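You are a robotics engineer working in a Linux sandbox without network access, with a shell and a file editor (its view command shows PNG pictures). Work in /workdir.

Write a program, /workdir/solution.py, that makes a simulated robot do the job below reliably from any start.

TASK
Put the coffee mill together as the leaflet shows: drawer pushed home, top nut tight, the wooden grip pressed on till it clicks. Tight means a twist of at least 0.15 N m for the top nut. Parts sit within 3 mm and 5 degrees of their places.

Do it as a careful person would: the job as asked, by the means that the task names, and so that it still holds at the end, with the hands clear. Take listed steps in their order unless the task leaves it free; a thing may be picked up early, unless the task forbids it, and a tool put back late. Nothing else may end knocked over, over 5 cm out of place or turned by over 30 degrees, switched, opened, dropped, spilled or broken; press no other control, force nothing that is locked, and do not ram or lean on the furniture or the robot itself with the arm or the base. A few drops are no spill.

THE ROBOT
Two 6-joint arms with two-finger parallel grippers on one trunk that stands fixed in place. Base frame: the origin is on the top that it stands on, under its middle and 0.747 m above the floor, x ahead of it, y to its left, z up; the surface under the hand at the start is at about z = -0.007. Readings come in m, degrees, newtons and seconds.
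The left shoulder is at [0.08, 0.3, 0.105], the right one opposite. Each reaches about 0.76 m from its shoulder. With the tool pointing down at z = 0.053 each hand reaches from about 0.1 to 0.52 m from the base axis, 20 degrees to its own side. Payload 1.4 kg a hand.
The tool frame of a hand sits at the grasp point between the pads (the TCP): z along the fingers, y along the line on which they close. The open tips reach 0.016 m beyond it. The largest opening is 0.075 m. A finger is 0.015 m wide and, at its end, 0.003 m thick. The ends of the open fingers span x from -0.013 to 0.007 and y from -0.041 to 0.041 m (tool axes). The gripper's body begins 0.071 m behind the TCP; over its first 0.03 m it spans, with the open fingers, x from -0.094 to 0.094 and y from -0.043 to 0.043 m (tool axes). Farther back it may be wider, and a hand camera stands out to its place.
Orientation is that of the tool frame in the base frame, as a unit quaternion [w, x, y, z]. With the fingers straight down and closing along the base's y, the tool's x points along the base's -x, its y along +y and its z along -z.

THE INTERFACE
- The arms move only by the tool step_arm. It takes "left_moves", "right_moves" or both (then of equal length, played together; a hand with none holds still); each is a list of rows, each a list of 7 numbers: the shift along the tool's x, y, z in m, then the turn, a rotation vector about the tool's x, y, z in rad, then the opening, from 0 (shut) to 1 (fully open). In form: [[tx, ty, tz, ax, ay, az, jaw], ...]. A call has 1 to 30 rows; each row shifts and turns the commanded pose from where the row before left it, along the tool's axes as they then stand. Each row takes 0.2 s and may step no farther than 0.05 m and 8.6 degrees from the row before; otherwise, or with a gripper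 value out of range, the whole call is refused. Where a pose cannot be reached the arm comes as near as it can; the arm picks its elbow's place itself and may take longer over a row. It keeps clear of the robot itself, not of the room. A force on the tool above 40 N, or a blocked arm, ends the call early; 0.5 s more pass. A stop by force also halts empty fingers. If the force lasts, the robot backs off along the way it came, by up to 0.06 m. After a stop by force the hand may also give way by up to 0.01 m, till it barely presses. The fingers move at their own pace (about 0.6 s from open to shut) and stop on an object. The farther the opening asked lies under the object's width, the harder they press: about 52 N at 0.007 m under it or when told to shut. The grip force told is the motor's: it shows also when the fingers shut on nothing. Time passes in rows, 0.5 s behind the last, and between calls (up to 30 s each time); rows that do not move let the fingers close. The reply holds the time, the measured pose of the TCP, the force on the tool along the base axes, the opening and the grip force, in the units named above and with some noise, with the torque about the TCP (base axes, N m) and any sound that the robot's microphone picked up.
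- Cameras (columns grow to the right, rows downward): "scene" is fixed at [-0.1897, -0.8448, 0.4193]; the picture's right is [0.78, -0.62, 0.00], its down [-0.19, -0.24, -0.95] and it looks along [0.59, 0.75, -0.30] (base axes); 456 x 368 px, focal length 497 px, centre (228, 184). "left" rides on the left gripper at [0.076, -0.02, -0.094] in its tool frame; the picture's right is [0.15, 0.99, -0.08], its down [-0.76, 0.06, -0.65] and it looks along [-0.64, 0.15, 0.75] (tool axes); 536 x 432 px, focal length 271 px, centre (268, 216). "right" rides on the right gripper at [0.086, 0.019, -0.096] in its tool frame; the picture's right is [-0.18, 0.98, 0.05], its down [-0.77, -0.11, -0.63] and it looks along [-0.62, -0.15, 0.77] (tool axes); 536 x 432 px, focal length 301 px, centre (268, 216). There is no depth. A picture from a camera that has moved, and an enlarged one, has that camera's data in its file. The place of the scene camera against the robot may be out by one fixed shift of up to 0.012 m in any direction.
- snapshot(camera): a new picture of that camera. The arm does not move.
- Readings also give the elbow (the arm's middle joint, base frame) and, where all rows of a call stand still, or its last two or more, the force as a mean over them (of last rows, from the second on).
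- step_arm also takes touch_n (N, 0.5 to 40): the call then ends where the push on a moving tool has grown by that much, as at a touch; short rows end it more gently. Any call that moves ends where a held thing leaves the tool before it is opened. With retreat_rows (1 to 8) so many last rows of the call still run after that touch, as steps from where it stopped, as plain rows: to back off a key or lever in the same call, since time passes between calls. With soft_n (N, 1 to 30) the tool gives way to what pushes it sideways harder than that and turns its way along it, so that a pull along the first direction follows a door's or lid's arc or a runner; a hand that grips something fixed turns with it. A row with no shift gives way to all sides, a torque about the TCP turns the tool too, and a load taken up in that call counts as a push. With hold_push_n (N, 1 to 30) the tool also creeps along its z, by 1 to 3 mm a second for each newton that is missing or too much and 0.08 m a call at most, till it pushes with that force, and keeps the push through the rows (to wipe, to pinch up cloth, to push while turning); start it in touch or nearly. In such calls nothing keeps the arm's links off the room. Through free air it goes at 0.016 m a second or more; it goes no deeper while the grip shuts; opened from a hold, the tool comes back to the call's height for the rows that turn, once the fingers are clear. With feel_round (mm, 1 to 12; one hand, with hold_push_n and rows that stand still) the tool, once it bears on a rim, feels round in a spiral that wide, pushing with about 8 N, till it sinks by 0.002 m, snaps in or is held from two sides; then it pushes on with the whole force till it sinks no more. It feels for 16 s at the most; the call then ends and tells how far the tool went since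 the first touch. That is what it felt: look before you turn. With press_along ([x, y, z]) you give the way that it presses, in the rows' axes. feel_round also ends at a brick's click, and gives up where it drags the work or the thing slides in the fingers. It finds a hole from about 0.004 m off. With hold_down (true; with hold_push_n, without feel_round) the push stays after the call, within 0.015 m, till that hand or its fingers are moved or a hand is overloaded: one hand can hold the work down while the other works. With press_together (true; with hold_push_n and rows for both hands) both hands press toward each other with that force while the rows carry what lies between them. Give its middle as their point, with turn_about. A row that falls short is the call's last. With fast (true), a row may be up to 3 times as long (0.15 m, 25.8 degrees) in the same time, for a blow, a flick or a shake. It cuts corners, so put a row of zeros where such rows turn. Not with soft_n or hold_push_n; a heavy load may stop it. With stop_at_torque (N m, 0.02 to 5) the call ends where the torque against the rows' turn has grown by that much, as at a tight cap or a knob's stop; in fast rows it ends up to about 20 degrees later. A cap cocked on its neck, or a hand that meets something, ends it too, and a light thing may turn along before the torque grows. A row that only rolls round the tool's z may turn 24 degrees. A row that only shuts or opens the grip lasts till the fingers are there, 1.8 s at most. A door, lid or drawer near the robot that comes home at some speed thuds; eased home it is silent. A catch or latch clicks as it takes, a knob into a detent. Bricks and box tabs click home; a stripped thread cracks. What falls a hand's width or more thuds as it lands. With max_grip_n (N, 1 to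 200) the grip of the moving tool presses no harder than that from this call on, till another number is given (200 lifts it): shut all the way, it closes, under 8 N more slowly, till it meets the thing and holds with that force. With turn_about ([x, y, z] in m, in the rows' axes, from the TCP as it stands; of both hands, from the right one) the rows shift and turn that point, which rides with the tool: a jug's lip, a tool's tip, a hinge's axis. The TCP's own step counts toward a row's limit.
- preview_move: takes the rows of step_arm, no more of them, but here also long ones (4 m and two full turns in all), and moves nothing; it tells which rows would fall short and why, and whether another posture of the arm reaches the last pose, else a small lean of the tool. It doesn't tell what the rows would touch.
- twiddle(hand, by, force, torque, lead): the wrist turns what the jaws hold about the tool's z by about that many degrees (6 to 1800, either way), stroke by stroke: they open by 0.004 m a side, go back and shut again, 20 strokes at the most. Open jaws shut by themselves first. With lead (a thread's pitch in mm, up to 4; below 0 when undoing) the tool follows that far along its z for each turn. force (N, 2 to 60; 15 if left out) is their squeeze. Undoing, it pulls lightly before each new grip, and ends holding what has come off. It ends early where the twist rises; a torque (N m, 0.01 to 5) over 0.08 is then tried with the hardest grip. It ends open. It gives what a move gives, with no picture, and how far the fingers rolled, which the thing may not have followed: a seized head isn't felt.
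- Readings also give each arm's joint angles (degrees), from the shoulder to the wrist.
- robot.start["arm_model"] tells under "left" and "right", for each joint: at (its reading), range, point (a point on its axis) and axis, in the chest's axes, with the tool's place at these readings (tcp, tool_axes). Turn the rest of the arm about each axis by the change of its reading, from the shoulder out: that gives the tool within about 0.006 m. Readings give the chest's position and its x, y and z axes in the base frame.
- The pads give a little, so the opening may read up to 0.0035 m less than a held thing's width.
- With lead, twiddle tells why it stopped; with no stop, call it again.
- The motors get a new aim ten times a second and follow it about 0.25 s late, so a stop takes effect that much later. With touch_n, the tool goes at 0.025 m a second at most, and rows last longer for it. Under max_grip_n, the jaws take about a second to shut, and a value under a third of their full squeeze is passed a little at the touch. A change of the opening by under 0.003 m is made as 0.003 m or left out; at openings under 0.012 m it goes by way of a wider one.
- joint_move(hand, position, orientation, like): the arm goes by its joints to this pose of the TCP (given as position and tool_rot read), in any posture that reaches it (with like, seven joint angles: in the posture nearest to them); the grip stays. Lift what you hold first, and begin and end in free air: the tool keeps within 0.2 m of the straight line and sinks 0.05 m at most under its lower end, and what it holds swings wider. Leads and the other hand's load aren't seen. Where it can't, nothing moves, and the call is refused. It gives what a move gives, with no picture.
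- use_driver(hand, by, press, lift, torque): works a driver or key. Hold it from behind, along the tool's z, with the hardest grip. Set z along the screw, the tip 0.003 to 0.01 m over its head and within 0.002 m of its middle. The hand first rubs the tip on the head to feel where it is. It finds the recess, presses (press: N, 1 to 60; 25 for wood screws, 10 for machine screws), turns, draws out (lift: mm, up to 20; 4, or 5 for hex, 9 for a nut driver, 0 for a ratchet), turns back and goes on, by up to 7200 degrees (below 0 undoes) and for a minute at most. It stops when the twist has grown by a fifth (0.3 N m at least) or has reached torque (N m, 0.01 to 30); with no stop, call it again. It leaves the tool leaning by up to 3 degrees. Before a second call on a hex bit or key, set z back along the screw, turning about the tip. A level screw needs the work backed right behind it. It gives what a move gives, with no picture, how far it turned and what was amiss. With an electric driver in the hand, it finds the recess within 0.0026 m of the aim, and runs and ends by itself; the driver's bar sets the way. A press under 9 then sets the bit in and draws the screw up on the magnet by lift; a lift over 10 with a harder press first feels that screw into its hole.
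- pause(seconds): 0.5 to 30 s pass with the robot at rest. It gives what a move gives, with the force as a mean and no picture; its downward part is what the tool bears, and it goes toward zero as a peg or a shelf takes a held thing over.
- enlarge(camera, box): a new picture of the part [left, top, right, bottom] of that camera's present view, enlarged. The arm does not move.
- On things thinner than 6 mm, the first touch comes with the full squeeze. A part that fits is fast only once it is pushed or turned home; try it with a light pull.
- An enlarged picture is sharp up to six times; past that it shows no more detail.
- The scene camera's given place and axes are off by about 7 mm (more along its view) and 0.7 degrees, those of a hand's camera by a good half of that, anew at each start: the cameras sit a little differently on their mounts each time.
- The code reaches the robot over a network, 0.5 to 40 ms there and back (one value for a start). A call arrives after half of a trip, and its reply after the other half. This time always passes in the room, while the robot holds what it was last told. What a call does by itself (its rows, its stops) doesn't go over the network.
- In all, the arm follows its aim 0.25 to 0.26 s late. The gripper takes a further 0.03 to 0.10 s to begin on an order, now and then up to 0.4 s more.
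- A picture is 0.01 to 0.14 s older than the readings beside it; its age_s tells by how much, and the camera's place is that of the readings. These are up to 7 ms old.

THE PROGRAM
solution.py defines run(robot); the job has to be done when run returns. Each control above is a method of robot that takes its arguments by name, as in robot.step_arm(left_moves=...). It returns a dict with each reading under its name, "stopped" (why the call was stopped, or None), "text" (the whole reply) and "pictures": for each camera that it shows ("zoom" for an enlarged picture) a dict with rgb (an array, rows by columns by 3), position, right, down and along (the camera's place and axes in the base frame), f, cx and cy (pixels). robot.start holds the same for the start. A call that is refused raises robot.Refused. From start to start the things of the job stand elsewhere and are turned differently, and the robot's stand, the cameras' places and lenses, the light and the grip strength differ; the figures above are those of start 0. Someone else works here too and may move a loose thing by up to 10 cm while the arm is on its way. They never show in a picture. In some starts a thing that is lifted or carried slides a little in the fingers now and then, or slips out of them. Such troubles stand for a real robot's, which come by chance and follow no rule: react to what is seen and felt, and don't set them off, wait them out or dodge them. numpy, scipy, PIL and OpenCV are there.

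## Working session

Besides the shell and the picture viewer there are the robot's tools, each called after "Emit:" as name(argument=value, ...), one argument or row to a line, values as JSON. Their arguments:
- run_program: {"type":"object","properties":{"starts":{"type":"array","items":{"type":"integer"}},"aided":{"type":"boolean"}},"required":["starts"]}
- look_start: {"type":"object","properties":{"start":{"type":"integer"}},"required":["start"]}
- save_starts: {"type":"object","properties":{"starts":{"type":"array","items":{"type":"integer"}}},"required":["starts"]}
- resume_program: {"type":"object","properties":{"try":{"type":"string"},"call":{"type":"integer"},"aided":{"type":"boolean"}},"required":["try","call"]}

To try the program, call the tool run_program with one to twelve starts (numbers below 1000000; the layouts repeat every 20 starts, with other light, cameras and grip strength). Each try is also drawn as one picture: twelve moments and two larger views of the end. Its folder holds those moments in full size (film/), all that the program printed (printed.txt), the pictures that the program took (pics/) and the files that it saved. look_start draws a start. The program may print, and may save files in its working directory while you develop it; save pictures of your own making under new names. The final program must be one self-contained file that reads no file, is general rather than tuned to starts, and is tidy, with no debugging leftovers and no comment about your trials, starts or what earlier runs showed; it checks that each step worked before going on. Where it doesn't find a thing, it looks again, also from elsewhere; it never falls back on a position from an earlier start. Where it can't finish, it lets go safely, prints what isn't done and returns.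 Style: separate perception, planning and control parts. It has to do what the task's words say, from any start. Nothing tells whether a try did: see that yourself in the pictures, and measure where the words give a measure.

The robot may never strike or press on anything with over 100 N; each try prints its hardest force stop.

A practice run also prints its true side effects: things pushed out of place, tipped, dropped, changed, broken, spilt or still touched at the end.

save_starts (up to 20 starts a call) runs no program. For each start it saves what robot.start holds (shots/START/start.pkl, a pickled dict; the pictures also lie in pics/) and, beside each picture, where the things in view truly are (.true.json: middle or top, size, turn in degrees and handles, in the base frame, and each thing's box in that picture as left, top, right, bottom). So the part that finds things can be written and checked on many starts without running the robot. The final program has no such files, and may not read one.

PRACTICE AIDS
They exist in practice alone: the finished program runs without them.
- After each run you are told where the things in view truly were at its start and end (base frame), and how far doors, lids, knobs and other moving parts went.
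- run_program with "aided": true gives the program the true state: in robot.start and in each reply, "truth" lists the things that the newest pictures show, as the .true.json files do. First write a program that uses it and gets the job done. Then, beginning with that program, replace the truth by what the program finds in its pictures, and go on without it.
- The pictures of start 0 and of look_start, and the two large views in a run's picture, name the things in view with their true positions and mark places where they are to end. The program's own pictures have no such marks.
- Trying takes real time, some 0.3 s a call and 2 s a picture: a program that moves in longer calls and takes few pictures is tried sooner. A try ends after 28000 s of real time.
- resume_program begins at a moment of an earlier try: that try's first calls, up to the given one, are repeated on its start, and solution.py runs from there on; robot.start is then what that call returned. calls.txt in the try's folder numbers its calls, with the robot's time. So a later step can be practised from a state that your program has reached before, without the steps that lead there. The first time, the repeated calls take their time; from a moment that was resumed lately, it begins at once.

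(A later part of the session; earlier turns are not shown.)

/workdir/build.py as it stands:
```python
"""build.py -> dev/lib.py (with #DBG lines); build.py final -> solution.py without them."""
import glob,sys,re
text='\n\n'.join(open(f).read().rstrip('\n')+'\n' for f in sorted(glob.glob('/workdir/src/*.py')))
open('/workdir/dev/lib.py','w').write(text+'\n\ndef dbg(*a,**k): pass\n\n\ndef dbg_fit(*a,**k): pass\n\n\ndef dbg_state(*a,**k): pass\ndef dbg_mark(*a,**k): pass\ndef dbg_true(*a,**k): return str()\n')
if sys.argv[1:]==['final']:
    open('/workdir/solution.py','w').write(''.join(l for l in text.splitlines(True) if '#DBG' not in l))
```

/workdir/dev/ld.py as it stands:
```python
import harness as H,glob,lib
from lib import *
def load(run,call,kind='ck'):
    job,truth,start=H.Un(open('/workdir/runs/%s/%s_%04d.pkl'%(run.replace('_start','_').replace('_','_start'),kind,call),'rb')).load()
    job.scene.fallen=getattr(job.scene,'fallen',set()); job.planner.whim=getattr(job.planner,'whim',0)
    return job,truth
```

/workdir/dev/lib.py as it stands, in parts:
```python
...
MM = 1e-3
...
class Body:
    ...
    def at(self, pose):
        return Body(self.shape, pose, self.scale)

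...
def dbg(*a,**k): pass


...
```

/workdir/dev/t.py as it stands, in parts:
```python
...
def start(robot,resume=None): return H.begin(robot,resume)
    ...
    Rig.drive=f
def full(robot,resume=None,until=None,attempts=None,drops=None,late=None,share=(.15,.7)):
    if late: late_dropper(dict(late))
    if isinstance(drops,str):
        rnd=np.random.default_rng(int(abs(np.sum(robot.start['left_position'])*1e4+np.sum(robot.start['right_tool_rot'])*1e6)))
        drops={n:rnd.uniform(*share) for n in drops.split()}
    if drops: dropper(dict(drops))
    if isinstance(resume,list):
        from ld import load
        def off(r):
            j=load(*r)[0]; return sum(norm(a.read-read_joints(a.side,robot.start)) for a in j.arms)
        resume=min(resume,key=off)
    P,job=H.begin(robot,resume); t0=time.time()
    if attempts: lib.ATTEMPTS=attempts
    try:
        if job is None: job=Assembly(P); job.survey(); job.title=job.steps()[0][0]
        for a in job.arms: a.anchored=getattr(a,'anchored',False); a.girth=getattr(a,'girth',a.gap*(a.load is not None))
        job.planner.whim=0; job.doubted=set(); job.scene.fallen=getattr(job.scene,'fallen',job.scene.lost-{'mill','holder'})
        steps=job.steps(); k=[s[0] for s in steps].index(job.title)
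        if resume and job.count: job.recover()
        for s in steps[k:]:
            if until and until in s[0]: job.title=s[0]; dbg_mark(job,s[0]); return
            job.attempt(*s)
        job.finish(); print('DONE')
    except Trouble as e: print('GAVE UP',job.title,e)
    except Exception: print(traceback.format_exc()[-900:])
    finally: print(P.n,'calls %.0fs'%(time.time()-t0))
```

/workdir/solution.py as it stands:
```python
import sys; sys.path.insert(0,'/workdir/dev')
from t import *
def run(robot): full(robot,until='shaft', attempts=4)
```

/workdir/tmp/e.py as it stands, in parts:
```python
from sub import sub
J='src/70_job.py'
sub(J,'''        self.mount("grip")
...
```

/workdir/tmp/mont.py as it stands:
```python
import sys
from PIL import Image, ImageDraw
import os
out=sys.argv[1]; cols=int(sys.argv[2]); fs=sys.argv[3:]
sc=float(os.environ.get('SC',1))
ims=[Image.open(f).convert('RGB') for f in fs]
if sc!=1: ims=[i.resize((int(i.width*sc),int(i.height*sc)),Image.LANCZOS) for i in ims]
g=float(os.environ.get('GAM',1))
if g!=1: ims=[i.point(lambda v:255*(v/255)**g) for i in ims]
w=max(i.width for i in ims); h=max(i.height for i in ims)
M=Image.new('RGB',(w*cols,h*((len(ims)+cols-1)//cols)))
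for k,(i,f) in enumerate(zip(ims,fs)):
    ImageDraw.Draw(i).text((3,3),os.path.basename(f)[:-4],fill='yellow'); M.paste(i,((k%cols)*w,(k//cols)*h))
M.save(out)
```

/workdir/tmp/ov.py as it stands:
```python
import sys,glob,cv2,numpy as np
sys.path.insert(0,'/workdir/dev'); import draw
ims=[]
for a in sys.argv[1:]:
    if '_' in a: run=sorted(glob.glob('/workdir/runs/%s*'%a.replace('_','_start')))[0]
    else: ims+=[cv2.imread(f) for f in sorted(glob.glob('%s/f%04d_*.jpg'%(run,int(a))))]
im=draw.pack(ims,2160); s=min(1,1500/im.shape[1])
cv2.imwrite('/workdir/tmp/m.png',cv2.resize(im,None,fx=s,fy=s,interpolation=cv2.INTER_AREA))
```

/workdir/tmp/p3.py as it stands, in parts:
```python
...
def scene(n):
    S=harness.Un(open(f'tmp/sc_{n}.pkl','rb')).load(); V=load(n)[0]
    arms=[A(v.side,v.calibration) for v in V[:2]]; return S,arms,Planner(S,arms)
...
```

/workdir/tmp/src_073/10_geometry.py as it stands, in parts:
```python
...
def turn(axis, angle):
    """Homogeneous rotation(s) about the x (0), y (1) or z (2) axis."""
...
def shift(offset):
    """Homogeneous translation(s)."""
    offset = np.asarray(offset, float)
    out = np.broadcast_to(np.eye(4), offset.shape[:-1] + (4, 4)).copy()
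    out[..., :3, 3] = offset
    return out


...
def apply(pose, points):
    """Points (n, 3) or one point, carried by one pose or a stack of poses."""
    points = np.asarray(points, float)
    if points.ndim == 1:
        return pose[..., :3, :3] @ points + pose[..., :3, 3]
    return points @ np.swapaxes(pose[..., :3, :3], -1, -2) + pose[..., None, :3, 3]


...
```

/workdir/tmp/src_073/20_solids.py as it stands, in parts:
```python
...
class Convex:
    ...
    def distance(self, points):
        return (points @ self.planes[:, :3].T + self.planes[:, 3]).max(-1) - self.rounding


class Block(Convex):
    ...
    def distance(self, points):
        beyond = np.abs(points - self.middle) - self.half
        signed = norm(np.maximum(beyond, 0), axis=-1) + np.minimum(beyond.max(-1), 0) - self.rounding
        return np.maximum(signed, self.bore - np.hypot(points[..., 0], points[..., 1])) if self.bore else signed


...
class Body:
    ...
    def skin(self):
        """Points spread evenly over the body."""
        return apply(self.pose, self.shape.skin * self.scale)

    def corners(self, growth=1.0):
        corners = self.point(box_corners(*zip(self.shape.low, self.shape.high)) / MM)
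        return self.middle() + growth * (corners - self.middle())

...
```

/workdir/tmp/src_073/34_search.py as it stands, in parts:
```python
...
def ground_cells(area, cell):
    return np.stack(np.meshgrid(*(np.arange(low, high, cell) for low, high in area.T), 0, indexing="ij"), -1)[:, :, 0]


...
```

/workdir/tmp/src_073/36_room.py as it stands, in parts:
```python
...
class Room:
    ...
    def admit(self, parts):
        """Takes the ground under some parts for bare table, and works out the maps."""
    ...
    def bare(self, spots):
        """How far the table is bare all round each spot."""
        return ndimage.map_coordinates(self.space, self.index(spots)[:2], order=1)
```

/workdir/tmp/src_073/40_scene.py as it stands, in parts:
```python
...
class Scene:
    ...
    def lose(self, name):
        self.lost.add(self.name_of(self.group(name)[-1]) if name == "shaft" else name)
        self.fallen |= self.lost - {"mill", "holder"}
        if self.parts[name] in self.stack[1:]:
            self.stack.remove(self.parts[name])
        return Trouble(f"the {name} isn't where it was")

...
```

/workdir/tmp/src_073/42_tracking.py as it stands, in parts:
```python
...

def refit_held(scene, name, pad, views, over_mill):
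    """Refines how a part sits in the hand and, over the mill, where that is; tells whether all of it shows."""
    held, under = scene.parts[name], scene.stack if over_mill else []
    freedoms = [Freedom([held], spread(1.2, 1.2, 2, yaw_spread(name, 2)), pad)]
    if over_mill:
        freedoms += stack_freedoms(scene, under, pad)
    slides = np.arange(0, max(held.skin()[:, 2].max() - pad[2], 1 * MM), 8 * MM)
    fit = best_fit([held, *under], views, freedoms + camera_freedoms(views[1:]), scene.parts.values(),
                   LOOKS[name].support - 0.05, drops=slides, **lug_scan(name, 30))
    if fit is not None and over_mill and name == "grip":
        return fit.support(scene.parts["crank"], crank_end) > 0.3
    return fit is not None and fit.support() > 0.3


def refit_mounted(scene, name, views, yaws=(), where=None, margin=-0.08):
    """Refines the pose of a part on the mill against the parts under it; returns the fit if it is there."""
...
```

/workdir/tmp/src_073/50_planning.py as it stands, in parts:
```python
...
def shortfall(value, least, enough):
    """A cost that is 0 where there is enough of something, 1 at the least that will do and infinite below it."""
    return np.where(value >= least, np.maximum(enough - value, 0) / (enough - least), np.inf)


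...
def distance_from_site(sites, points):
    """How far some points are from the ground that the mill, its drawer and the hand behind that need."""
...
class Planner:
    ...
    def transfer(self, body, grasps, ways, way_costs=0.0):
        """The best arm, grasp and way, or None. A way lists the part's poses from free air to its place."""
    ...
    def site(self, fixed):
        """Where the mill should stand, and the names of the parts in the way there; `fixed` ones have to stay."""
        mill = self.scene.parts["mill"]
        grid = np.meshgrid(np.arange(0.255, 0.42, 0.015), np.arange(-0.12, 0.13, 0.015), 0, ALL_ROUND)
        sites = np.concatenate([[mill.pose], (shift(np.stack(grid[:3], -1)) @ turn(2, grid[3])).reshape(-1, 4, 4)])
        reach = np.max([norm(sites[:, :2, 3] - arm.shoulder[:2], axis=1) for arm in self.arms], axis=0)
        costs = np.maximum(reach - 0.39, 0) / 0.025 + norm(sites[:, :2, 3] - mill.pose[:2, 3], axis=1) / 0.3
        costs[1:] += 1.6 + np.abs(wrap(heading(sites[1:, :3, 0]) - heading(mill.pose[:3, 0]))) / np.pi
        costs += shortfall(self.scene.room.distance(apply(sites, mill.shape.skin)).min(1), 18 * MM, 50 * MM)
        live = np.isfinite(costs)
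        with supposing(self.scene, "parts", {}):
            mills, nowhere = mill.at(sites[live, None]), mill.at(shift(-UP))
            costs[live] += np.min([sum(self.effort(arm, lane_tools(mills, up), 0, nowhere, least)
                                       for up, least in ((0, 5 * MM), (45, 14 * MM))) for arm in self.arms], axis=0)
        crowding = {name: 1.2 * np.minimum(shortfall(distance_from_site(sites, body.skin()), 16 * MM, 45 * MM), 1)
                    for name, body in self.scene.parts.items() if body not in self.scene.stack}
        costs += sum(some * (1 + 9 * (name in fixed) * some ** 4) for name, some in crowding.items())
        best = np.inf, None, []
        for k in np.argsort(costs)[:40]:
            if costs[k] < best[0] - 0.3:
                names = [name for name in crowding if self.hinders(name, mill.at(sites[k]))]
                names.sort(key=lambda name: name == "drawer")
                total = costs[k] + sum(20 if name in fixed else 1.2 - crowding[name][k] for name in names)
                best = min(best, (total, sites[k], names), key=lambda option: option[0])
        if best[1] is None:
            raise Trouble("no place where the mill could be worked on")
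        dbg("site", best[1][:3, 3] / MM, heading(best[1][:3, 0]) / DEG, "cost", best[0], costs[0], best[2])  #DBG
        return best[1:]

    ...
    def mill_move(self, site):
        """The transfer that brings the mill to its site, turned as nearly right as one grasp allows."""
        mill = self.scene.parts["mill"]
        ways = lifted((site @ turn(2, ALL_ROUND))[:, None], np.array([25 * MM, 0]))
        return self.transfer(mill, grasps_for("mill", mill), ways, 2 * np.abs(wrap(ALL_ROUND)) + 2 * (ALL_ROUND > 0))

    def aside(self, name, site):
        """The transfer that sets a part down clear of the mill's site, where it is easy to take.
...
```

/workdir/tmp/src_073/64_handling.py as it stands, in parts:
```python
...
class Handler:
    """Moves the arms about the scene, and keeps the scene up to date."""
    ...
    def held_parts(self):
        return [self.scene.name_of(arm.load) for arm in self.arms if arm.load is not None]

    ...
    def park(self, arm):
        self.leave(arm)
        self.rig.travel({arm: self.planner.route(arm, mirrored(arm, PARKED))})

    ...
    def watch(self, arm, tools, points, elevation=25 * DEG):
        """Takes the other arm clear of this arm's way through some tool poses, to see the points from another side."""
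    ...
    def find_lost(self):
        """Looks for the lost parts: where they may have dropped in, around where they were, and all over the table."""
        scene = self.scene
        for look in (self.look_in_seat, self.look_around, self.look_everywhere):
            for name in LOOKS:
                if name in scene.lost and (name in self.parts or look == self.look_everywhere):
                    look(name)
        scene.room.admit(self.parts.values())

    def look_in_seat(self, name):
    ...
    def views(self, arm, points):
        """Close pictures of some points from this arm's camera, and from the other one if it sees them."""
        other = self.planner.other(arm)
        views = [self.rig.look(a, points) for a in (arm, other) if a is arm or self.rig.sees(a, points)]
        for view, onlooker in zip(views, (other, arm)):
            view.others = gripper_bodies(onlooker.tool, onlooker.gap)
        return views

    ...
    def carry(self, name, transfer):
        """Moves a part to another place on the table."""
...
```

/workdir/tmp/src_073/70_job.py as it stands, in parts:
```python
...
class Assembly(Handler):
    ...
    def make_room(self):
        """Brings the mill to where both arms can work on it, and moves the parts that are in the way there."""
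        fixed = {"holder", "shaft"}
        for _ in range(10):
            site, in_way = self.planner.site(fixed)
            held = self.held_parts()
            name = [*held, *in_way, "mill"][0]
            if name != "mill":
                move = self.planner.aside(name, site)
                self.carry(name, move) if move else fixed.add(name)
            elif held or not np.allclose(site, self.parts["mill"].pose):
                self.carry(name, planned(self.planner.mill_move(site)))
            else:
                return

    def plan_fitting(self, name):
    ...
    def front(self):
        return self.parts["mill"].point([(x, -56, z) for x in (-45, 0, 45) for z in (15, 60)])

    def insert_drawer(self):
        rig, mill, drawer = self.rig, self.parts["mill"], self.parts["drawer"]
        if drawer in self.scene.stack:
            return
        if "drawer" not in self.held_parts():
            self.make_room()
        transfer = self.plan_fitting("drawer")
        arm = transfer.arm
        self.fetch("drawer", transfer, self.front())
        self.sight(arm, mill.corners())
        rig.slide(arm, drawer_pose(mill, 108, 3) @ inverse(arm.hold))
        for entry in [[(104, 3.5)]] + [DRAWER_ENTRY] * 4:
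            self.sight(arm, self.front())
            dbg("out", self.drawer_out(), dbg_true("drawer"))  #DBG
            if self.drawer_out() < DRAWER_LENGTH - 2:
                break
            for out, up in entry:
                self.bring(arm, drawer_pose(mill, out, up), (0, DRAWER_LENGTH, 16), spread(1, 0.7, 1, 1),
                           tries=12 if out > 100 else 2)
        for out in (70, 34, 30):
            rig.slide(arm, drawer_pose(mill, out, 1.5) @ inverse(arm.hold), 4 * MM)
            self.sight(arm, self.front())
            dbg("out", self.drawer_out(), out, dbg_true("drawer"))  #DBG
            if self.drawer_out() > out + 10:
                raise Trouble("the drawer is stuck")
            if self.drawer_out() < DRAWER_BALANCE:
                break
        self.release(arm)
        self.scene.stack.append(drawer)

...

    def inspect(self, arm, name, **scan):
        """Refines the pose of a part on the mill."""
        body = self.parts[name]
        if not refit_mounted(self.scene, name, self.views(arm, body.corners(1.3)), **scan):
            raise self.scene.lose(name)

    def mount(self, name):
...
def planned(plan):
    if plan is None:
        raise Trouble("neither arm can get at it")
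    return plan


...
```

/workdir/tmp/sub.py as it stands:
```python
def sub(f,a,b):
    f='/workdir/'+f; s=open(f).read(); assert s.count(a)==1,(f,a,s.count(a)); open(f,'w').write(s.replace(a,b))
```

```bash
cd /workdir && cat > tmp/e1.py <<'E'
from sub import sub
sub('src/42_tracking.py','''def refit_held(scene, name, pad, views, over_mill):''','''def check_mill(scene, fit):
    """Counts the mill as lost if a fit of a part together with it holds for that part alone."""
    if fit is not None and max(map(fit.support, fit.bodies[1:]), default=1) < 0.33:
        raise scene.lose("mill")


def refit_held(scene, name, pad, views, over_mill):''')
sub('src/42_tracking.py','''    if fit is not None and over_mill and name == "grip":''','''    check_mill(scene, fit)
    if fit is not None and over_mill and name == "grip":''')
sub('src/70_job.py','''        body = self.parts[name]
        if not refit_mounted(self.scene, name, self.views(arm, body.corners(1.3)), **scan):
            raise self.scene.lose(name)
''','''        fit = refit_mounted(self.scene, name, self.views(arm, self.parts[name].corners(1.3)))
        if fit is None:
            raise self.scene.lose(name)
        check_mill(self.scene, fit)
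''')
sub('src/70_job.py','def inspect(self, arm, name, **scan):','def inspect(self, arm, name):')
sub('src/70_job.py','''            held = self.held_parts()
            name = [*held, *in_way, "mill"][0]
            if name != "mill":
                move = self.planner.aside(name, site)
                self.carry(name, move) if move else fixed.add(name)
            elif held or not np.allclose(site, self.parts["mill"].pose):
                self.carry(name, planned(self.planner.mill_move(site)))
            else:
                return
''','''            to_move = self.held_parts() + in_way + ["mill"] * (not np.allclose(site, self.parts["mill"].pose))
            if not in_way and to_move in ([], ["drawer"]):
                return
            name = to_move[0]
            if name == "mill":
                self.carry(name, planned(self.planner.mill_move(site)))
            elif move := self.planner.aside(name, site):
                self.carry(name, move)
            else:
                fixed.add(name)
''')
sub('src/70_job.py','''        if "drawer" not in self.held_parts():
            self.make_room()''','''        if self.scene.stack == [mill]:
            self.make_room()''')
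sub('src/50_planning.py','''        crowding = {name: 1.2 * np.minimum(shortfall(distance_from_site(sites, body.skin()), 16 * MM, 45 * MM), 1)
                    for name, body in self.scene.parts.items() if body not in self.scene.stack}''','''        off_table = [*self.scene.stack, *(arm.load for arm in self.arms)]
        crowding = {name: 1.2 * np.minimum(shortfall(distance_from_site(sites, body.skin()), 16 * MM, 45 * MM), 1)
                    for name, body in self.scene.parts.items() if body not in off_table}''')
sub('dev/t.py','''def full(robot,resume=None,until=None,attempts=None,drops=None,late=None,share=(.15,.7)):
''','''def mill_mover(robot):
    """once, before the drawer is taken for the mill: really moves the mill 5-9 cm, and lets the program forget it"""
    take=Handler.take; done=[]; rnd=np.random.default_rng(int(abs(np.sum(robot.start['right_tool_rot'])*1e6)))
    def f(s,name,transfer):
        if name=='drawer' and len(transfer.stations)==3 and not done:
            done.append(1); mill=s.parts['mill']; was=mill.pose
            for _ in range(300):
                site=was@shift(apply(turn(2,rnd.uniform(-.2,np.pi+.2)),[rnd.uniform(.04,.09),0,0])); m=mill.at(site)
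                if min(m.distance(b.skin()).min() for b in s.parts.values() if b is not mill)>.012 and s.scene.room.distance(m.skin()).min()>.01 and (mv:=s.planner.mill_move(site)):
                    s.carry('mill',mv); dbg('TEXT shifted the mill',(mill.pose-was)[:3,3]/MM); s.park(mv.arm); true=mill.pose; mill.pose=was; front=s.front(); mill.pose=true
                    s.watch(transfer.arm,np.concatenate([[s.parts[name].pose],transfer.stations])@transfer.grasp,front); take(s,name,transfer); mill.pose=was; return
        take(s,name,transfer)
    Handler.take=f
def full(robot,resume=None,until=None,attempts=None,drops=None,late=None,share=(.15,.7),move_mill=False):
    if move_mill: mill_mover(robot)
''')
E
./py tmp/e1.py; grep -n "inspect(" src/*.py | grep -v "def " | cut -c1-140; python3 build.py && ./st "until='ring', attempts=6, move_mill=True"
```

```text
src/70_job.py:145:            self.inspect(helper, "drawer")
src/70_job.py:152:            self.inspect(arm, "drawer")
src/70_job.py:187:        self.inspect(arm, name)
src/70_job.py:278:        self.inspect(work.arm, "nut")
src/70_job.py:313:        self.inspect(arm, "nut")
src/70_job.py:354:        self.inspect(arm, "grip")
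src/70_job.py:367:        self.inspect(arm, "grip")
```

Emit:
run_program(
  starts=[181,182,183],
  aided=true,
)

```text
start 181: the program ran to its end; ended at 527 s after 408 calls; force stops 0; side effects: none; picture: runs/075_start181/film.png
truly, at the start (base frame, m): mill body middle [0.352, -0.072, 0.045], turned -78.0 degrees; mill drawer middle [0.251, 0.114, 0.011], turned -87.0 degrees; burr shaft middle [0.389, -0.215, 0.069], turned 3.0 degrees; ring burr middle [0.106, -0.149, 0.004], turned -110.0 degrees; copper hopper middle [0.337, 0.21, 0.024], turned -70.0 degrees; hopper lid middle [0.413, 0.081, 0.005], turned 14.0 degrees; thrust collar middle [0.005, -0.119, -0.001], turned -20.0 degrees; crank middle [0.236, -0.159, 0.007], turned -72.0 degrees; top nut middle [0.186, -0.22, 0.003], turned 55.0 degrees; crank grip middle [0.185, 0.004, 0.006], turned 96.0 degrees; tube cap middle [0.388, 0.284, 0.002], turned -71.0 degrees; tube cap middle [0.33, 0.313, 0.002], turned -128.0 degrees; tube cap middle [0.467, 0.314, 0.002], turned -84.0 degrees; burr holder middle [0.389, -0.215, 0.006], turned -116.0 degrees; tube cap middle [0.391, 0.402, 0.002], turned -96.0 degrees; tube cap middle [0.323, 0.422, 0.002], turned -99.0 degrees
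truly, at the end (base frame, m): mill body middle [0.275, -0.001, 0.045], turned -120.0 degrees; mill drawer middle [0.263, 0.005, 0.022], turned -120.0 degrees; burr shaft middle [0.274, -0.001, 0.122], turned 116.0 degrees; ring burr middle [0.106, -0.149, 0.004], turned -110.0 degrees; copper hopper middle [0.337, 0.21, 0.024], turned -70.0 degrees; hopper lid middle [0.413, 0.081, 0.005], turned 14.0 degrees; thrust collar middle [0.005, -0.119, -0.001], turned -20.0 degrees; crank middle [0.236, -0.159, 0.007], turned -72.0 degrees; top nut middle [0.186, -0.22, 0.003], turned 55.0 degrees; crank grip middle [0.292, -0.279, 0.006], turned -18.0 degrees; tube cap middle [0.227, 0.343, 0.002], turned -107.0 degrees; burr holder middle [0.392, -0.214, 0.006], turned -116.0 degrees; tube cap middle [0.344, 0.31, 0.002], turned -123.0 degrees; leaflet middle [0.56, -0.083, 0.123], turned -96.0 degrees; tube cap middle [0.388, 0.284, 0.002], turned -71.0 degrees; tube cap middle [0.205, 0.427, 0.002], turned -52.0 degrees
To put the drawer in: the mill isn't where it was.
To put the drawer in: the drawer isn't where it was.
408 calls 602s

start 182: the program ran to its end; ended at 399 s after 324 calls; force stops 0; side effects: none; picture: runs/075_start182/film.png
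truly, at the start (base frame, m): mill body middle [0.383, -0.052, 0.042], turned -95.0 degrees; mill drawer middle [0.258, 0.168, 0.009], turned 95.0 degrees; burr shaft middle [0.476, -0.204, 0.066], turned 147.0 degrees; ring burr middle [0.55, -0.306, 0.002], turned 27.0 degrees; copper hopper middle [0.493, 0.301, 0.022], turned -176.0 degrees; hopper lid middle [0.397, 0.146, 0.003], turned -41.0 degrees; thrust collar middle [0.246, 0.09, -0.003], turned 84.0 degrees; crank middle [0.284, -0.327, 0.006], turned -64.0 degrees; top nut middle [0.293, -0.246, 0.001], turned -157.0 degrees; crank grip middle [0.333, -0.174, 0.004], turned -64.0 degrees; tube cap middle [0.401, 0.367, 0.001], turned -77.0 degrees; burr holder middle [0.476, -0.204, 0.004], turned -100.0 degrees; tube cap middle [0.471, 0.397, 0.001], turned -96.0 degrees; tube cap middle [0.285, 0.416, 0.001], turned -58.0 degrees; tube cap middle [0.51, 0.445, 0.001], turned -71.0 degrees; tube cap middle [0.443, 0.48, 0.001], turned -129.0 degrees
truly, at the end (base frame, m): mill body middle [0.308, -0.014, 0.042], turned -60.0 degrees; mill drawer middle [0.297, -0.02, 0.02], turned -60.0 degrees; burr shaft middle [0.307, -0.014, 0.118], turned -173.0 degrees; ring burr middle [0.55, -0.306, 0.002], turned 27.0 degrees; copper hopper middle [0.493, 0.301, 0.022], turned -176.0 degrees; hopper lid middle [0.397, 0.146, 0.003], turned -41.0 degrees; thrust collar middle [0.246, 0.09, -0.003], turned 84.0 degrees; crank middle [0.284, -0.327, 0.006], turned -64.0 degrees; top nut middle [0.293, -0.246, 0.001], turned -157.0 degrees; crank grip middle [0.333, -0.174, 0.004], turned -64.0 degrees; burr holder middle [0.477, -0.203, 0.004], turned -100.0 degrees; leaflet middle [0.638, -0.022,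 0.121], turned -96.0 degrees; tube cap middle [0.285, 0.416, 0.001], turned -58.0 degrees; tube cap middle [0.401, 0.367, 0.001], turned -77.0 degrees; tube cap middle [0.471, 0.397, 0.001], turned -96.0 degrees
To put the drawer in: the mill isn't where it was.
324 calls 482s

start 183: the program ran to its end; ended at 506 s after 415 calls; force stops 0; side effects: none; picture: runs/075_start183/film.png
truly, at the start (base frame, m): mill body middle [0.396, 0.009, 0.045], turned -122.0 degrees; mill drawer middle [0.409, 0.199, 0.011], turned -109.0 degrees; burr shaft middle [0.416, -0.127, 0.07], turned -121.0 degrees; ring burr middle [0.238, -0.173, 0.003], turned -74.0 degrees; copper hopper middle [0.24, 0.298, 0.024], turned -49.0 degrees; hopper lid middle [0.311, -0.119, 0.004], turned -61.0 degrees; crank middle [0.331, -0.317, 0.007], turned -80.0 degrees; top nut middle [0.4, -0.249, 0.002], turned -21.0 degrees; crank grip middle [0.356, -0.211, 0.005], turned -1.0 degrees; tube cap middle [0.434, 0.398, 0.001], turned -106.0 degrees; tube cap middle [0.365, 0.416, 0.001], turned -57.0 degrees; burr holder middle [0.416, -0.127, 0.005], turned -75.0 degrees; tube cap middle [0.347, 0.475, 0.001], turned -62.0 degrees; tube cap middle [0.397, 0.509, 0.001], turned -91.0 degrees; tube cap middle [0.485, 0.522, 0.001], turned -75.0 degrees; tube cap middle [0.245, 0.498, 0.001], turned -148.0 degrees
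truly, at the end (base frame, m): mill body middle [0.307, -0.006, 0.045], turned -121.0 degrees; mill drawer middle [0.295, 0.0, 0.022], turned -121.0 degrees; burr shaft middle [0.306, -0.006, 0.124], turned -77.0 degrees; ring burr middle [0.238, -0.173, 0.003], turned -74.0 degrees; copper hopper middle [0.24, 0.298, 0.024], turned -49.0 degrees; hopper lid middle [0.145, -0.083, 0.004], turned -1.0 degrees; thrust collar middle [0.287, 0.157, -0.002], turned -10.0 degrees; crank middle [0.331, -0.317, 0.007], turned -80.0 degrees; top nut middle [0.4, -0.249, 0.002], turned -21.0 degrees; crank grip middle [0.356, -0.211, 0.005], turned -1.0 degrees; burr holder middle [0.417, -0.126, 0.005], turned -75.0 degrees; leaflet middle [0.622, 0.021, 0.135], turned -92.0 degrees; tube cap middle [0.365, 0.416, 0.001], turned -57.0 degrees; tube cap middle [0.434, 0.398, 0.001], turned -106.0 degrees; tube cap middle [0.347, 0.475, 0.001], turned -62.0 degrees; tube cap middle [0.245, 0.498, 0.001], turned -148.0 degrees
To put the drawer in: the mill isn't where it was.
415 calls 605s
```

```bash
cd /workdir && python3 build.py final; W=140 ./ev 075_181 100 330 'fit|NUDGED' | sed -E 's/ \|.*//' | tail -52; grep -h "NUDGED\|shifted the" runs/075_*/log.txt
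```

```text
128 fit f0128_11_drawer drawer .83
128 site [285. 0 0] -120.00 cost 2.96 7.32 []
130 fit f0130_12_mill mill .75
130 take mill right .50
134 fit f0134_13_mill mill .78
140 fit f0140_14_mill mill .78
147 fit f0147_15_mill mill .73
150 fit f0150_16_mill mill .73
157 fit f0157_17_mill mill .74
157 site [284.9 -2.5 .4] -119.67 cost .74 .74 []
160 fit f0160_18_mill mill .75
163 fit f0163_19_mill mill .72
163 take mill left .50
167 fit f0167_20_mill mill .77
173 fit f0173_21_mill mill .78
179 fit f0179_22_mill mill .79
182 fit f0182_23_mill mill .76
189 fit f0189_24_mill mill .77
189 TEXT shifted the mill [5.3 -37.7 1.3]
191 take drawer left .00
195 fit f0195_25_drawer drawer .84
201 fit f0201_26_drawer drawer .80
206 fit f0206_27_drawer drawer .81
209 fit f0209_28_drawer_mill drawer .83 mill .22
209 TROUBLE the mill isn't where it was
209 MARK put the drawer in
221 search mill [69.9 288. -41.1 51.3 0]
223 fit f0223_29_mill mill .72
223 site [285. 0 0] -120.00 cost 2.17 inf []
227 fit f0227_30_drawer drawer .80
246 fit f0246_31_drawer drawer .20
246 TROUBLE the drawer isn't where it was
246 MARK put the drawer in
265 search drawer [41. 306.7 336.9 25.3 15.9]
270 fit f0270_32_drawer drawer .87
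270 site [285. 0 0] -120.00 cost 2.57 inf []
274 fit f0274_33_mill mill .79
274 take mill right .52
278 fit f0278_34_mill mill .77
284 fit f0284_35_mill mill .78
290 fit f0290_36_mill mill .79
293 fit f0293_37_mill mill .76
300 fit f0300_38_mill mill .77
300 site [284.9 1.4 .7] -120.01 cost .84 .84 []
303 fit f0303_39_mill mill .75
303 take drawer left .34
307 fit f0307_40_drawer drawer .81
315 fit f0315_41_drawer drawer .81
323 fit f0323_42_drawer drawer .79
326 fit f0326_43_drawer_mill drawer .86 mill .74
329 fit f0329_44_drawer_mill drawer .88 mill .78
329 out 109.21 TRUE drawer c=[-.7 -121.9 31.] yaw -1 tilt 1 z [13. 50]
189 227s TEXT shifted the mill [  5.3 -37.7   1.3]
387 510s NUDGED burr holder 3mm 0deg
158 191s TEXT shifted the mill [ 56.2 -22.4   0. ]
217 262s TEXT shifted the mill [  9.8 -61.4  -0.2]
```

```bash
cd /workdir && cat src/36_room.py; cat > tmp/s3.py <<'E'
from ld import *
import sys
lib.dbg=lambda *a,**k:None
job,truth=load('075_181',209)
room=job.scene.room
for k,t in truth.items():
    if t['name']=='tube cap':
        p=np.array([[*t['centre'][:2],0.]]); print(p[0],'bare',room.bare(p)/MM,'dist',room.distance(p+[0,0,.005])/MM)
cells=ground_cells(np.array([[0,-.7],[.7,.7]]),.002)
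b=room.bare(cells.reshape(-1,3)).reshape(cells.shape[:2])
im=np.dstack([np.clip(b/.06,0,1)*255]*3).astype(np.uint8).copy()
for k,t in truth.items():
    c=t['centre']; cv2.circle(im,(int((c[1]+.7)/.002),int(c[0]/.002)),7,(0,0,255) if t['name']=='tube cap' else (0,200,0),1)
cv2.imwrite('tmp/m.png',cv2.resize(im[::-1,::-1],None,fx=1.6,fy=1.6))
E
./py tmp/s3.py 2>&1 | sed 's/  */ /g'; awk '$1>=223 && $1<=246' runs/075_start181/log.txt | grep " at " | cut -c1-70 | tail -12
```

```text
# ---------------------------------------------------------------------------
# Perception: everything but the mill's parts
# ---------------------------------------------------------------------------

def disc(radius):
    steps = np.arange(-int(radius), int(radius) + 1)
    return np.hypot(*np.meshgrid(steps, steps)) <= radius


def boards(points):
    """Points that fill each flat, upright thing on which many of the given points lie."""
    points = points[points[:, 2] > 0.05]
    labels = connected_components(cdist(points, points) < 0.06, directed=False)[1]
    filled = [np.zeros((0, 3))]
    for label in np.flatnonzero(np.bincount(labels) >= 25):
        group = points[labels == label]
        for tolerance in (30 * MM, 12 * MM, 6 * MM):
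            middle = group.mean(0)
            normal = np.linalg.svd(group - middle, full_matrices=False)[2][2]
            off = np.abs((group - middle) @ normal)
            group = group[off <= max(tolerance, np.median(off))]
        if np.median(off) < 3 * MM and abs(normal[2]) < 0.8:
            level = unit(np.cross(normal, UP))
            axes = np.array([level, np.cross(level, normal)])
            flat = (group - middle) @ axes.T
            area = np.array([flat.min(0) - [0.02, 0.08], flat.max(0) + 0.02])
            filled.append(middle + ground_cells(area, 4 * MM)[..., :2].reshape(-1, 2) @ axes)
    return np.vstack(filled)


def texture(views, cells, parts, blur=1):
    """How strong an edge most pictures show at each cell, where no part hides it; infinite where none sees it."""
    strengths = []
    for view in views:
        mask, pixels = view.open_area(), view.project(cells)[0]
        for body in parts:
            view.blank(mask, body.skin(), 3 + blur)
        steep = norm(cells - view.pose[:3, 3], axis=-1) < 2.6 * view.pose[2, 3]
        strength = cv2.blur(np.sqrt(gradients(view)[..., ::2].sum(-1)).clip(max=12), (blur, blur))
        strengths.append(np.where(steep & (sample(mask, pixels) == 255), sample(strength, pixels), np.inf))
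    rank = (0.35 * np.isfinite(strengths).sum(0, keepdims=True)).astype(int)
    return np.take_along_axis(np.sort(strengths, axis=0), rank, 0)[0]


class Room:
    """Where the table is bare, and how high things may stand elsewhere."""
    CELL = 5 * MM

    def __init__(self, views, points, parts):
        self.cells = ground_cells(WORK_AREA, self.CELL)
        self.busy = texture(views, self.cells, parts) > 4
        self.table = np.zeros_like(self.busy)
        points = points[np.min([body.distance(points) for body in parts], axis=0) > 20 * MM]
        self.points = np.vstack([points[(cdist(points, points) < 0.04).sum(1) > 3], boards(points)])
        self.admit(parts)

    def admit(self, parts):
        """Takes the ground under some parts for bare table, and works out the maps."""
        for body in parts:
            self.table |= self.footprint(body.skin())
        from_parts = ndimage.distance_transform_edt(~self.table) * self.CELL
        busy = self.busy & (from_parts > 14 * MM)
        solid = ndimage.binary_opening(ndimage.binary_closing(busy, disc(2.5)), disc(2.3))
        busy &= solid | (from_parts > 35 * MM)  # thin streaks beside a part are its shadow
        labels = ndimage.label(busy, np.ones((3, 3)))[0]
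        busy &= np.bincount(labels.ravel())[labels] > 8
        labels = ndimage.label(~(busy | ndimage.binary_closing(busy, disc(2.5))) | self.table)[0]
        bare = np.isin(labels, labels[self.table])
        inside = ndimage.distance_transform_edt(~bare) * self.CELL
        self.heights = np.where(bare, 0, np.clip(1.4 * (inside - 15 * MM), 20 * MM, 0.25))
        rows, columns, _ = self.index(self.points).round().astype(int)
        within = (rows >= 0) & (rows < bare.shape[0]) & (columns >= 0) & (columns < bare.shape[1])
        np.maximum.at(self.heights, (rows[within], columns[within]), self.points[within, 2])
        feet = [base[:3, 3] + [0, 0.1 * SIDES[side], 0] for side, base in ARM_BASES.items()]
        surely_table = self.footprint(np.vstack([self.cells[self.table], feet]))
        from_edge = 16 - ndimage.distance_transform_edt(~surely_table) + ndimage.distance_transform_edt(surely_table)
        self.space = np.minimum(ndimage.distance_transform_edt(self.heights < 8 * MM), from_edge) * self.CELL
        free = np.arange(0, 0.45, self.CELL) >= self.heights[..., None] - 2 * MM
        self.field = (ndimage.distance_transform_edt(free) * self.CELL).astype(np.float32) - 2 * MM

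    def strangers(self, views, parts, area, count=2):
        """The spots within an area at which something other than the parts lies on table that was bare."""
        strength = np.nan_to_num(texture(views, self.cells + 10 * MM * UP, parts, 9), posinf=0)
        within = np.all((self.cells[..., :2] > area[0]) & (self.cells[..., :2] < area[1]), -1)
        scores = ndimage.gaussian_filter(strength * within * (self.space > 5 * MM), 2)
        cells = self.cells.reshape(-1, 3)
        return cells[peaks(scores.ravel(), cells, 0.05, count, 3.5)]

    def index(self, points):
        return np.moveaxis((points - self.cells[0, 0]) / self.CELL, -1, 0)

    def footprint(self, points):
        hull = cv2.convexHull(self.index(points)[1::-1].T.round().astype(np.int32))
        return cv2.fillConvexPoly(np.zeros(self.busy.shape, np.uint8), hull, 1) > 0

    def distance(self, points):
        return ndimage.map_coordinates(self.field, self.index(points), order=1, mode="nearest")

    def bare(self, spots):
        """How far the table is bare all round each spot."""
        return ndimage.map_coordinates(self.space, self.index(spots)[:2], order=1)
[0.4 0.3 0. ] bare [0.] dist [-2.]
[0.3 0.3 0. ] bare [0.] dist [-2.]
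[0.5 0.3 0. ] bare [-30.3] dist [-2.]
[0.4 0.4 0. ] bare [-63.1] dist [-2.]
[0.3 0.4 0. ] bare [-50.6] dist [-2.]
[0.2 0.3 0. ] bare [0.] dist [-2.]
[0.2 0.4 0. ] bare [-4.6] dist [-2.]
225 293s    l at [269.5 300.8  63.4] miss [-2.2  0.7 -1.1] dq [0.4 0. 
228 295s    l at [278.6 301.1  51. ] miss [7.3 1.2 7.4] dq [ 0.2 -0.5 
230 296s    l at [280.5 300.3  50.5] miss [9.  0.3 8.3] dq [-0.1 -0.6 
234 300s    l at [280.9 299.2  50.6] miss [ 9.3 -0.4  8.3] dq [-0.2 -0
236 302s    l at [280.9 299.7  50.5] miss [9.4 0.2 8.2] dq [ 0.  -1.  
237 303s    l at [281.4 299.5  50.8] miss [9.7 0.  8.4] dq [-0.  -0.8 
239 305s    l at [281.3 299.7  50.6] miss [9.8 0.2 8.2] dq [ 0.  -0.9 
240 306s    l at [281.6 299.7  50.8] miss [9.7 0.2 8.3] dq [ 0.  -1.1 
241 308s    l at [291.9 299.4  48.3] miss [20.6 -0.5 16.7] dq [ 0.2 -0
242 309s    l at [292.8 300.1  49.6] miss [0.9 0.7 1.4] dq [ 0.2 -0.3 
243 310s    l at [292.9 300.2  49.7] miss [0.1 0.1 0. ] dq [ 0.  -0.  
244 311s    l at [296.9 299.1  65.1] miss [ 3.9 -1.1  2.6] dq [ 0.   0
```

View /workdir/tmp/m.png

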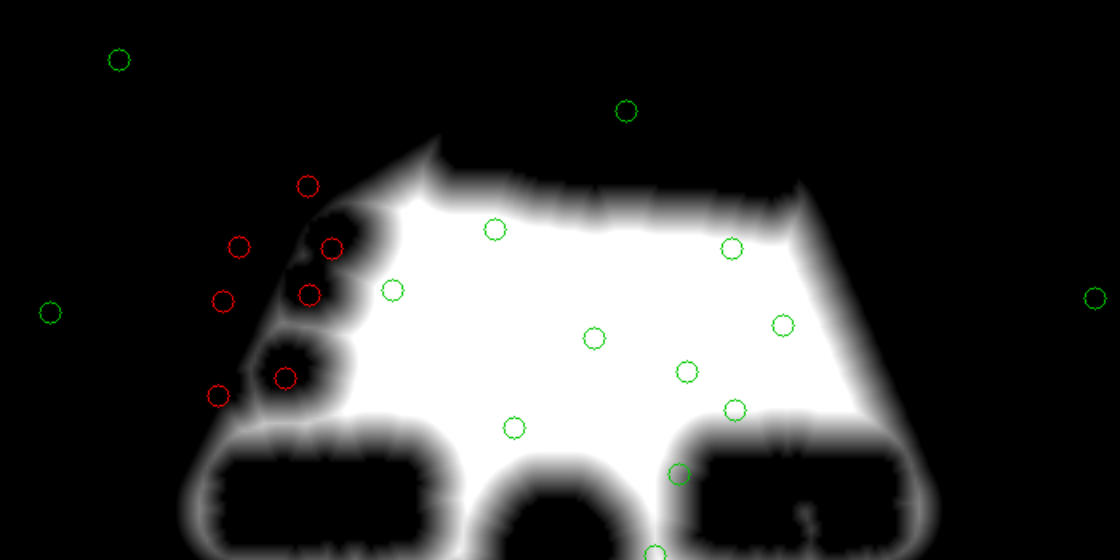

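```bash
cd /workdir && cat > tmp/e2.py <<'E'
from sub import sub
sub('src/64_handling.py','''        scene = self.scene
        for look in (self.look_in_seat, self.look_around, self.look_everywhere):''','''        scene, missed = self.scene, set(self.scene.lost)
        for look in (self.look_in_seat, self.look_around, self.look_everywhere):''')
sub('src/64_handling.py','''        scene.room.admit(self.parts.values())
''','''        scene.room.admit([self.parts[name] for name in missed if self.parts[name] not in scene.stack[1:]])
''')
E
./py tmp/e2.py; python3 build.py
for s in 169 170 171 172 174; do echo == $s; W=110 ./ev 072_$s 0 9999 | grep -E "dropped|TROUBLE|search" | tail -6; ls runs/072_start$s/*.pkl | tail -5 | xargs -n1 basename | tr '\n' ' '; echo; done; SC=0.62 python3 tmp/mont.py tmp/m.png 3 $(for s in 169 170 171 172 174; do ls runs/072_start$s/film/11*; done)
```

```text
== 169
657 search ring
755 search ring [30.8 257.3 616. 26. 93.8] [28.3 253. -730.6 19.1 51.3]
772 TROUBLE can't find the ring
795 search ring [35. 501. 167.9 20.2 38.6]
897 search ring [32.8 333.4 -573.7 17.1 87.3] [31.9 257.4 616.9 24.6 94.]
999 TROUBLE neither arm can get at it
vol_0897.pkl vol_0901.pkl vol_0905.pkl vol_0909.pkl vol_0999.pkl 
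== 170
376 search ring [28.9 308. 33.5 9.1 1.]
478 search ring [32.8 260.3 594. 24.2 90.6] [29.7 237.9 654.4 23.7 90.4]
487 TROUBLE can't find the ring
510 search ring [46.6 212.7 38.2 10.2 8.5] [34.6 313. 71. 22.2 62.2]
523 TROUBLE neither arm can get at it
616 TROUBLE neither arm can get at it
vol_0510.pkl vol_0515.pkl vol_0519.pkl vol_0523.pkl vol_0616.pkl 
== 171
799 search collar
803 TROUBLE can't find the collar
824 search collar
916 search collar
920 TROUBLE neither arm can get at it
1013 TROUBLE neither arm can get at it
vol_0803.pkl vol_0824.pkl vol_0916.pkl vol_0920.pkl vol_1013.pkl 
== 172
465 TEXT dropped shaft [283.3 -12.8 122.7]
466 TROUBLE a part has slipped out of the fingers
487 search shaft [50.2 217. -87.1 9.8 94.8]
505 TROUBLE the fingers missed the shaft
522 TROUBLE the fingers missed the shaft
633 TROUBLE the fingers missed the shaft
vol_0203.pkl vol_0295.pkl vol_0487.pkl vol_0491.pkl vol_0617.pkl 
== 174
408 search shaft
500 search shaft
500 TROUBLE can't find the shaft
522 search shaft
614 search shaft
614 TROUBLE can't find the shaft
vol_0387.pkl vol_0408.pkl vol_0500.pkl vol_0522.pkl vol_0614.pkl 
```

View /workdir/tmp/m.png

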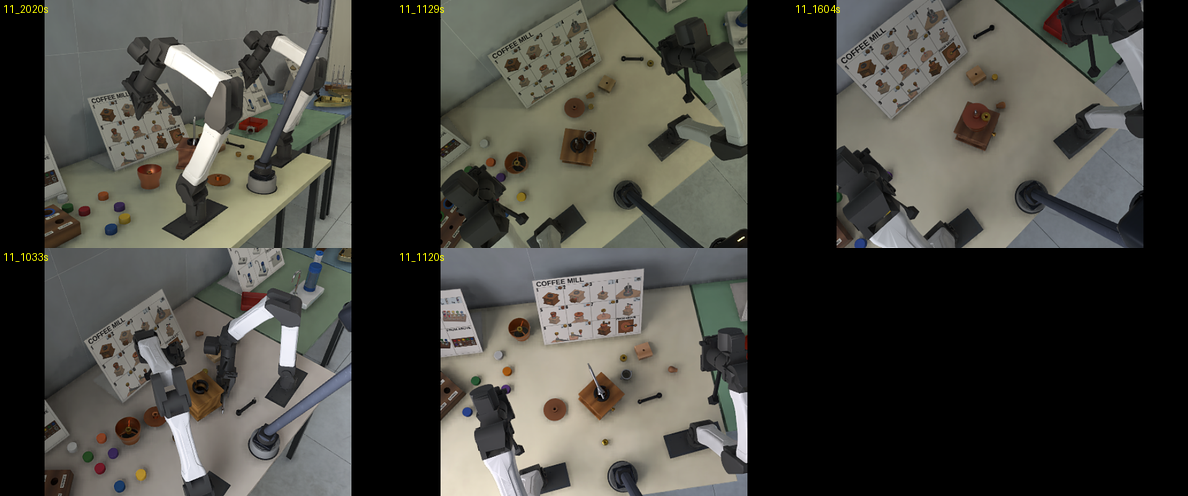

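```bash
cd /workdir && awk '$1>=487 && $1<=523' runs/072_start172/log.txt | grep -v "learn\|pulse\|viewpoint\|glance\|candidate" | sed -E 's/  */ /g' | cut -c1-170 | head -60; ./py tmp/ov.py 072_172 $(grep -o "fit f0\(49\|50\)[0-9]" runs/072_start172/log.txt | sed 's/fit f0//' | uniq | tail -2)
```

```text
487 793s r at [ 269.2 -319.6 286.6] miss [ 0.8 -1.5 1.1] dq [-0.4 0.3 -0.4 0.1 -0.1 -0.7] --+-+- F [1.8 1.7 3.1] gap 0.0
487 793s search shaft [ 50.2 217. -87.1 9.8 94.8]
488 813s l at [211.6 21.2 194.5] miss [0.9 0.7 2.3] dq [ 0.3 0.1 -0.5 0.6 0.2 -0.1] -++-+- F [1.1 0.6 2.8] gap 0.0
489 816s r at [ 163.8 -153.1 194.4] miss [-0.4 0.2 1. ] dq [-0.2 -0. -0.1 0.1 -0.4 0.1] +-+--+ F [2.8 0.1 3.5] gap 0.0
491 816s fit f0491_68_shaft shaft 0.53 | [ 0.1 -1.1 -0.9 7.1 -13.6 1.1] [ 0.1 -0.4 0.1 -0. -0. -0. ]
491 816s tumbled shaft 94.84 0.53 0.55
492 824s l at [384.5 -46.7 126.8] miss [-1.1 -0.6 0.5] dq [-0.1 -0.2 0.3 -0.2 0.1 -0.1] ++-+++ F [-10.7 2.2 -2.5] gap 0.0
492 824s take shaft right 5.09 [ 25. 3.5 135.3 43.5 -25.5 87. 26.2 -8.9 139.1 63.3 21.1 -59.1 26.3 -4.8 143.6 54.8 21.1 -59. ]
493 829s r at [ 223.2 -100.5 58.1] miss [-0.4 0.2 -0.5] dq [-0. 0.3 -0. 0. -0.2 -0.2] -++--+ F [-0.3 1. 3.1] gap 0.0
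494 830s r at [ 223.2 -100.5 58.2] miss [0. 0. 0.1] dq [ 0. 0. -0. 0.1 -0. 0.1] 000000 F [-2.5 -0.3 -0.1] gap 28.1
496 830s fit f0496_69_shaft shaft 0.66 | [ 0.1 1.2 -0.1 -0.9 -1.2 0.3] [0. 0. 0. 0. 0. 0.]
498 830s trim 0 [ 0.5 1. -4.4 -0.9 -1.5 0.2]
499 831s r at [223.2 -99.1 55.2] miss [-0.7 0.1 0.5] dq [-0. -0. -0. 0.2 -0.2 0. ] +00-++ F [ 0.4 -1.6 -1. ] gap 28.1
499 831s trim 1 [ 0.5 -0.2 -1.3 0.4 -0.5 -0.3]
500 833s r at [221.9 -99.9 22.5] miss [-1.7 -0.6 0. ] dq [ 0.1 0.3 -0.3 0.8 0. 0.1] 0++-0+ F [-0.2 1.2 2.3] gap 28.1
502 833s fit f0502_70_shaft shaft 0.61 | [ 0.6 -0.6 -0.9 1.2 0.5 0.2] [-0.4 0.4 -0. 0. 0. -0.1]
502 833s trim 0 [ 2.4 0. -4.1 1.6 -0.3 0.2]
503 834s r at [224.9 -99.2 20.2] miss [0.3 0.8 1.8] dq [ 0.2 -0.5 -0. -0. 0. 0.1] -+0--- F [-2.6 0.9 1.1] gap 28.1
503 834s trim 1 [-0.6 -0.9 -1.9 0.2 -0.1 -0.5]
504 835s trim 2 [ 0.6 -0.3 0.4 0.4 -0.5 -0.8]
505 837s r at [223.6 -99.7 17.8] miss [-0.2 -0. -0. ] dq [ 0. -0. 0. 0. 0. -0.] 000000 F [-0.7 -0.3 -0.1] gap 25.1
505 837s gap 25.10 9.83
505 837s TROUBLE the fingers missed the shaft
505 837s MARK put the shaft on
506 838s l at [383.6 -47.3 127.8] miss [-0.3 -0.5 0.5] dq [-0.1 -0. -0.1 0. -0. -0.1] 000000 F [-1.9 0.3 -1. ] gap 0.0
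506 838s r at [223.6 -99.7 17.8] miss [0. 0. 0.] dq [0. 0. 0. 0. 0. 0.] 000000 F [-1.9 -0.5 0.1] gap 25.1
507 839s r at [223.5 -99.7 17.9] miss [-0.1 0. 0. ] dq [ 0. 0. -0. 0. -0. 0.] 000000 F [-2.2 -1.1 0.4] gap 39.3
508 841s r at [227.1 -98.6 58.2] miss [ 3.5 1.1 -0.5] dq [-0.1 0.5 -0.4 -0.6 -0. -0.2] 0--+00 F [-0.3 0.4 -2.5] gap 39.3
509 844s l at [385.4 -45.9 127. ] miss [-0.2 0.2 0.7] dq [ 0. -0.1 0.1 0. 0. 0.1] ++-0-- F [-8.2 1.8 -2. ] gap 0.0
509 844s take shaft right 5.48 [ 22.3 6.2 135.3 43. -30.3 83.3 29.5 -5.2 138.7 64.2 24.6 -54.9 29.6 -0.7 142.7 55.7 24.5 -54.8]
510 846s r at [227. -98.7 59.3] miss [2.2 1.9 1.9] dq [ 0.2 0.1 -0.6 0.1 -0. 0.5] ++---- F [-4.9 -1.7 -1.3] gap 0.0
511 847s r at [226.6 -99.2 59.2] miss [-0.4 -0.5 -0.1] dq [-0. 0. -0. 0.1 0.1 -0.6] 000000 F [-2.3 -1.3 -0.5] gap 28.1
513 847s fit f0513_71_shaft shaft 0.69 | [-0. 0.5 0.5 -0.9 -0.5 -0.3] [0. 0. 0. 0. 0. 0.]
515 847s trim 0 [-2. -0.9 -6.2 -1. -0.1 -0.5]
516 848s trim 1 [ 1.2 -0.9 -1.3 0.7 -0.6 -0.9]
517 850s r at [ 222.3 -100. 24.7] miss [-2.3 -0. 1.6] dq [ 0.1 -0.3 -0. 0.7 -0.1 0.4] -++--+ F [0.7 1. 2.2] gap 28.1
519 850s fit f0519_72_shaft shaft 0.61 | [-0.4 0.7 1.1 0.5 0.1 0.1] [0. 0. 0. 0. 0. 0.]
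519 850s trim 0 [ 2. 0.8 -3.5 0.6 -0.6 0.4]
520 851s trim 1 [ 1.2 0.6 1.2 0.6 -0.7 -0.1]
521 852s trim 2 [-0.1 0.1 -1. 0.4 0. -0.1]
522 854s r at [222.5 -94.5 31. ] miss [-1.8 4.9 8.8] dq [ 0. -0.6 -0.4 0.9 -2.3 0. ] 000000 F [-1.5 -1.1 3.6] gap 0.0
522 854s gap 0.00 9.83
522 854s TROUBLE the fingers missed the shaft
522 854s MARK put the shaft on
523 855s l at [384.8 -45.9 127.2] miss [-0.7 -0.5 0.7] dq [-0.1 -0.1 -0. 0.1 0.1 0. ] 000000 F [-0.6 0.5 -0.6] gap 0.0
523 855s r at [221.9 -94.4 31.8] miss [-0.6 0.1 0.8] dq [ 0. -0.1 -0. 0.2 -0.2 -0.1] 000000 F [-0.4 0.5 0.1] gap 0.0
```

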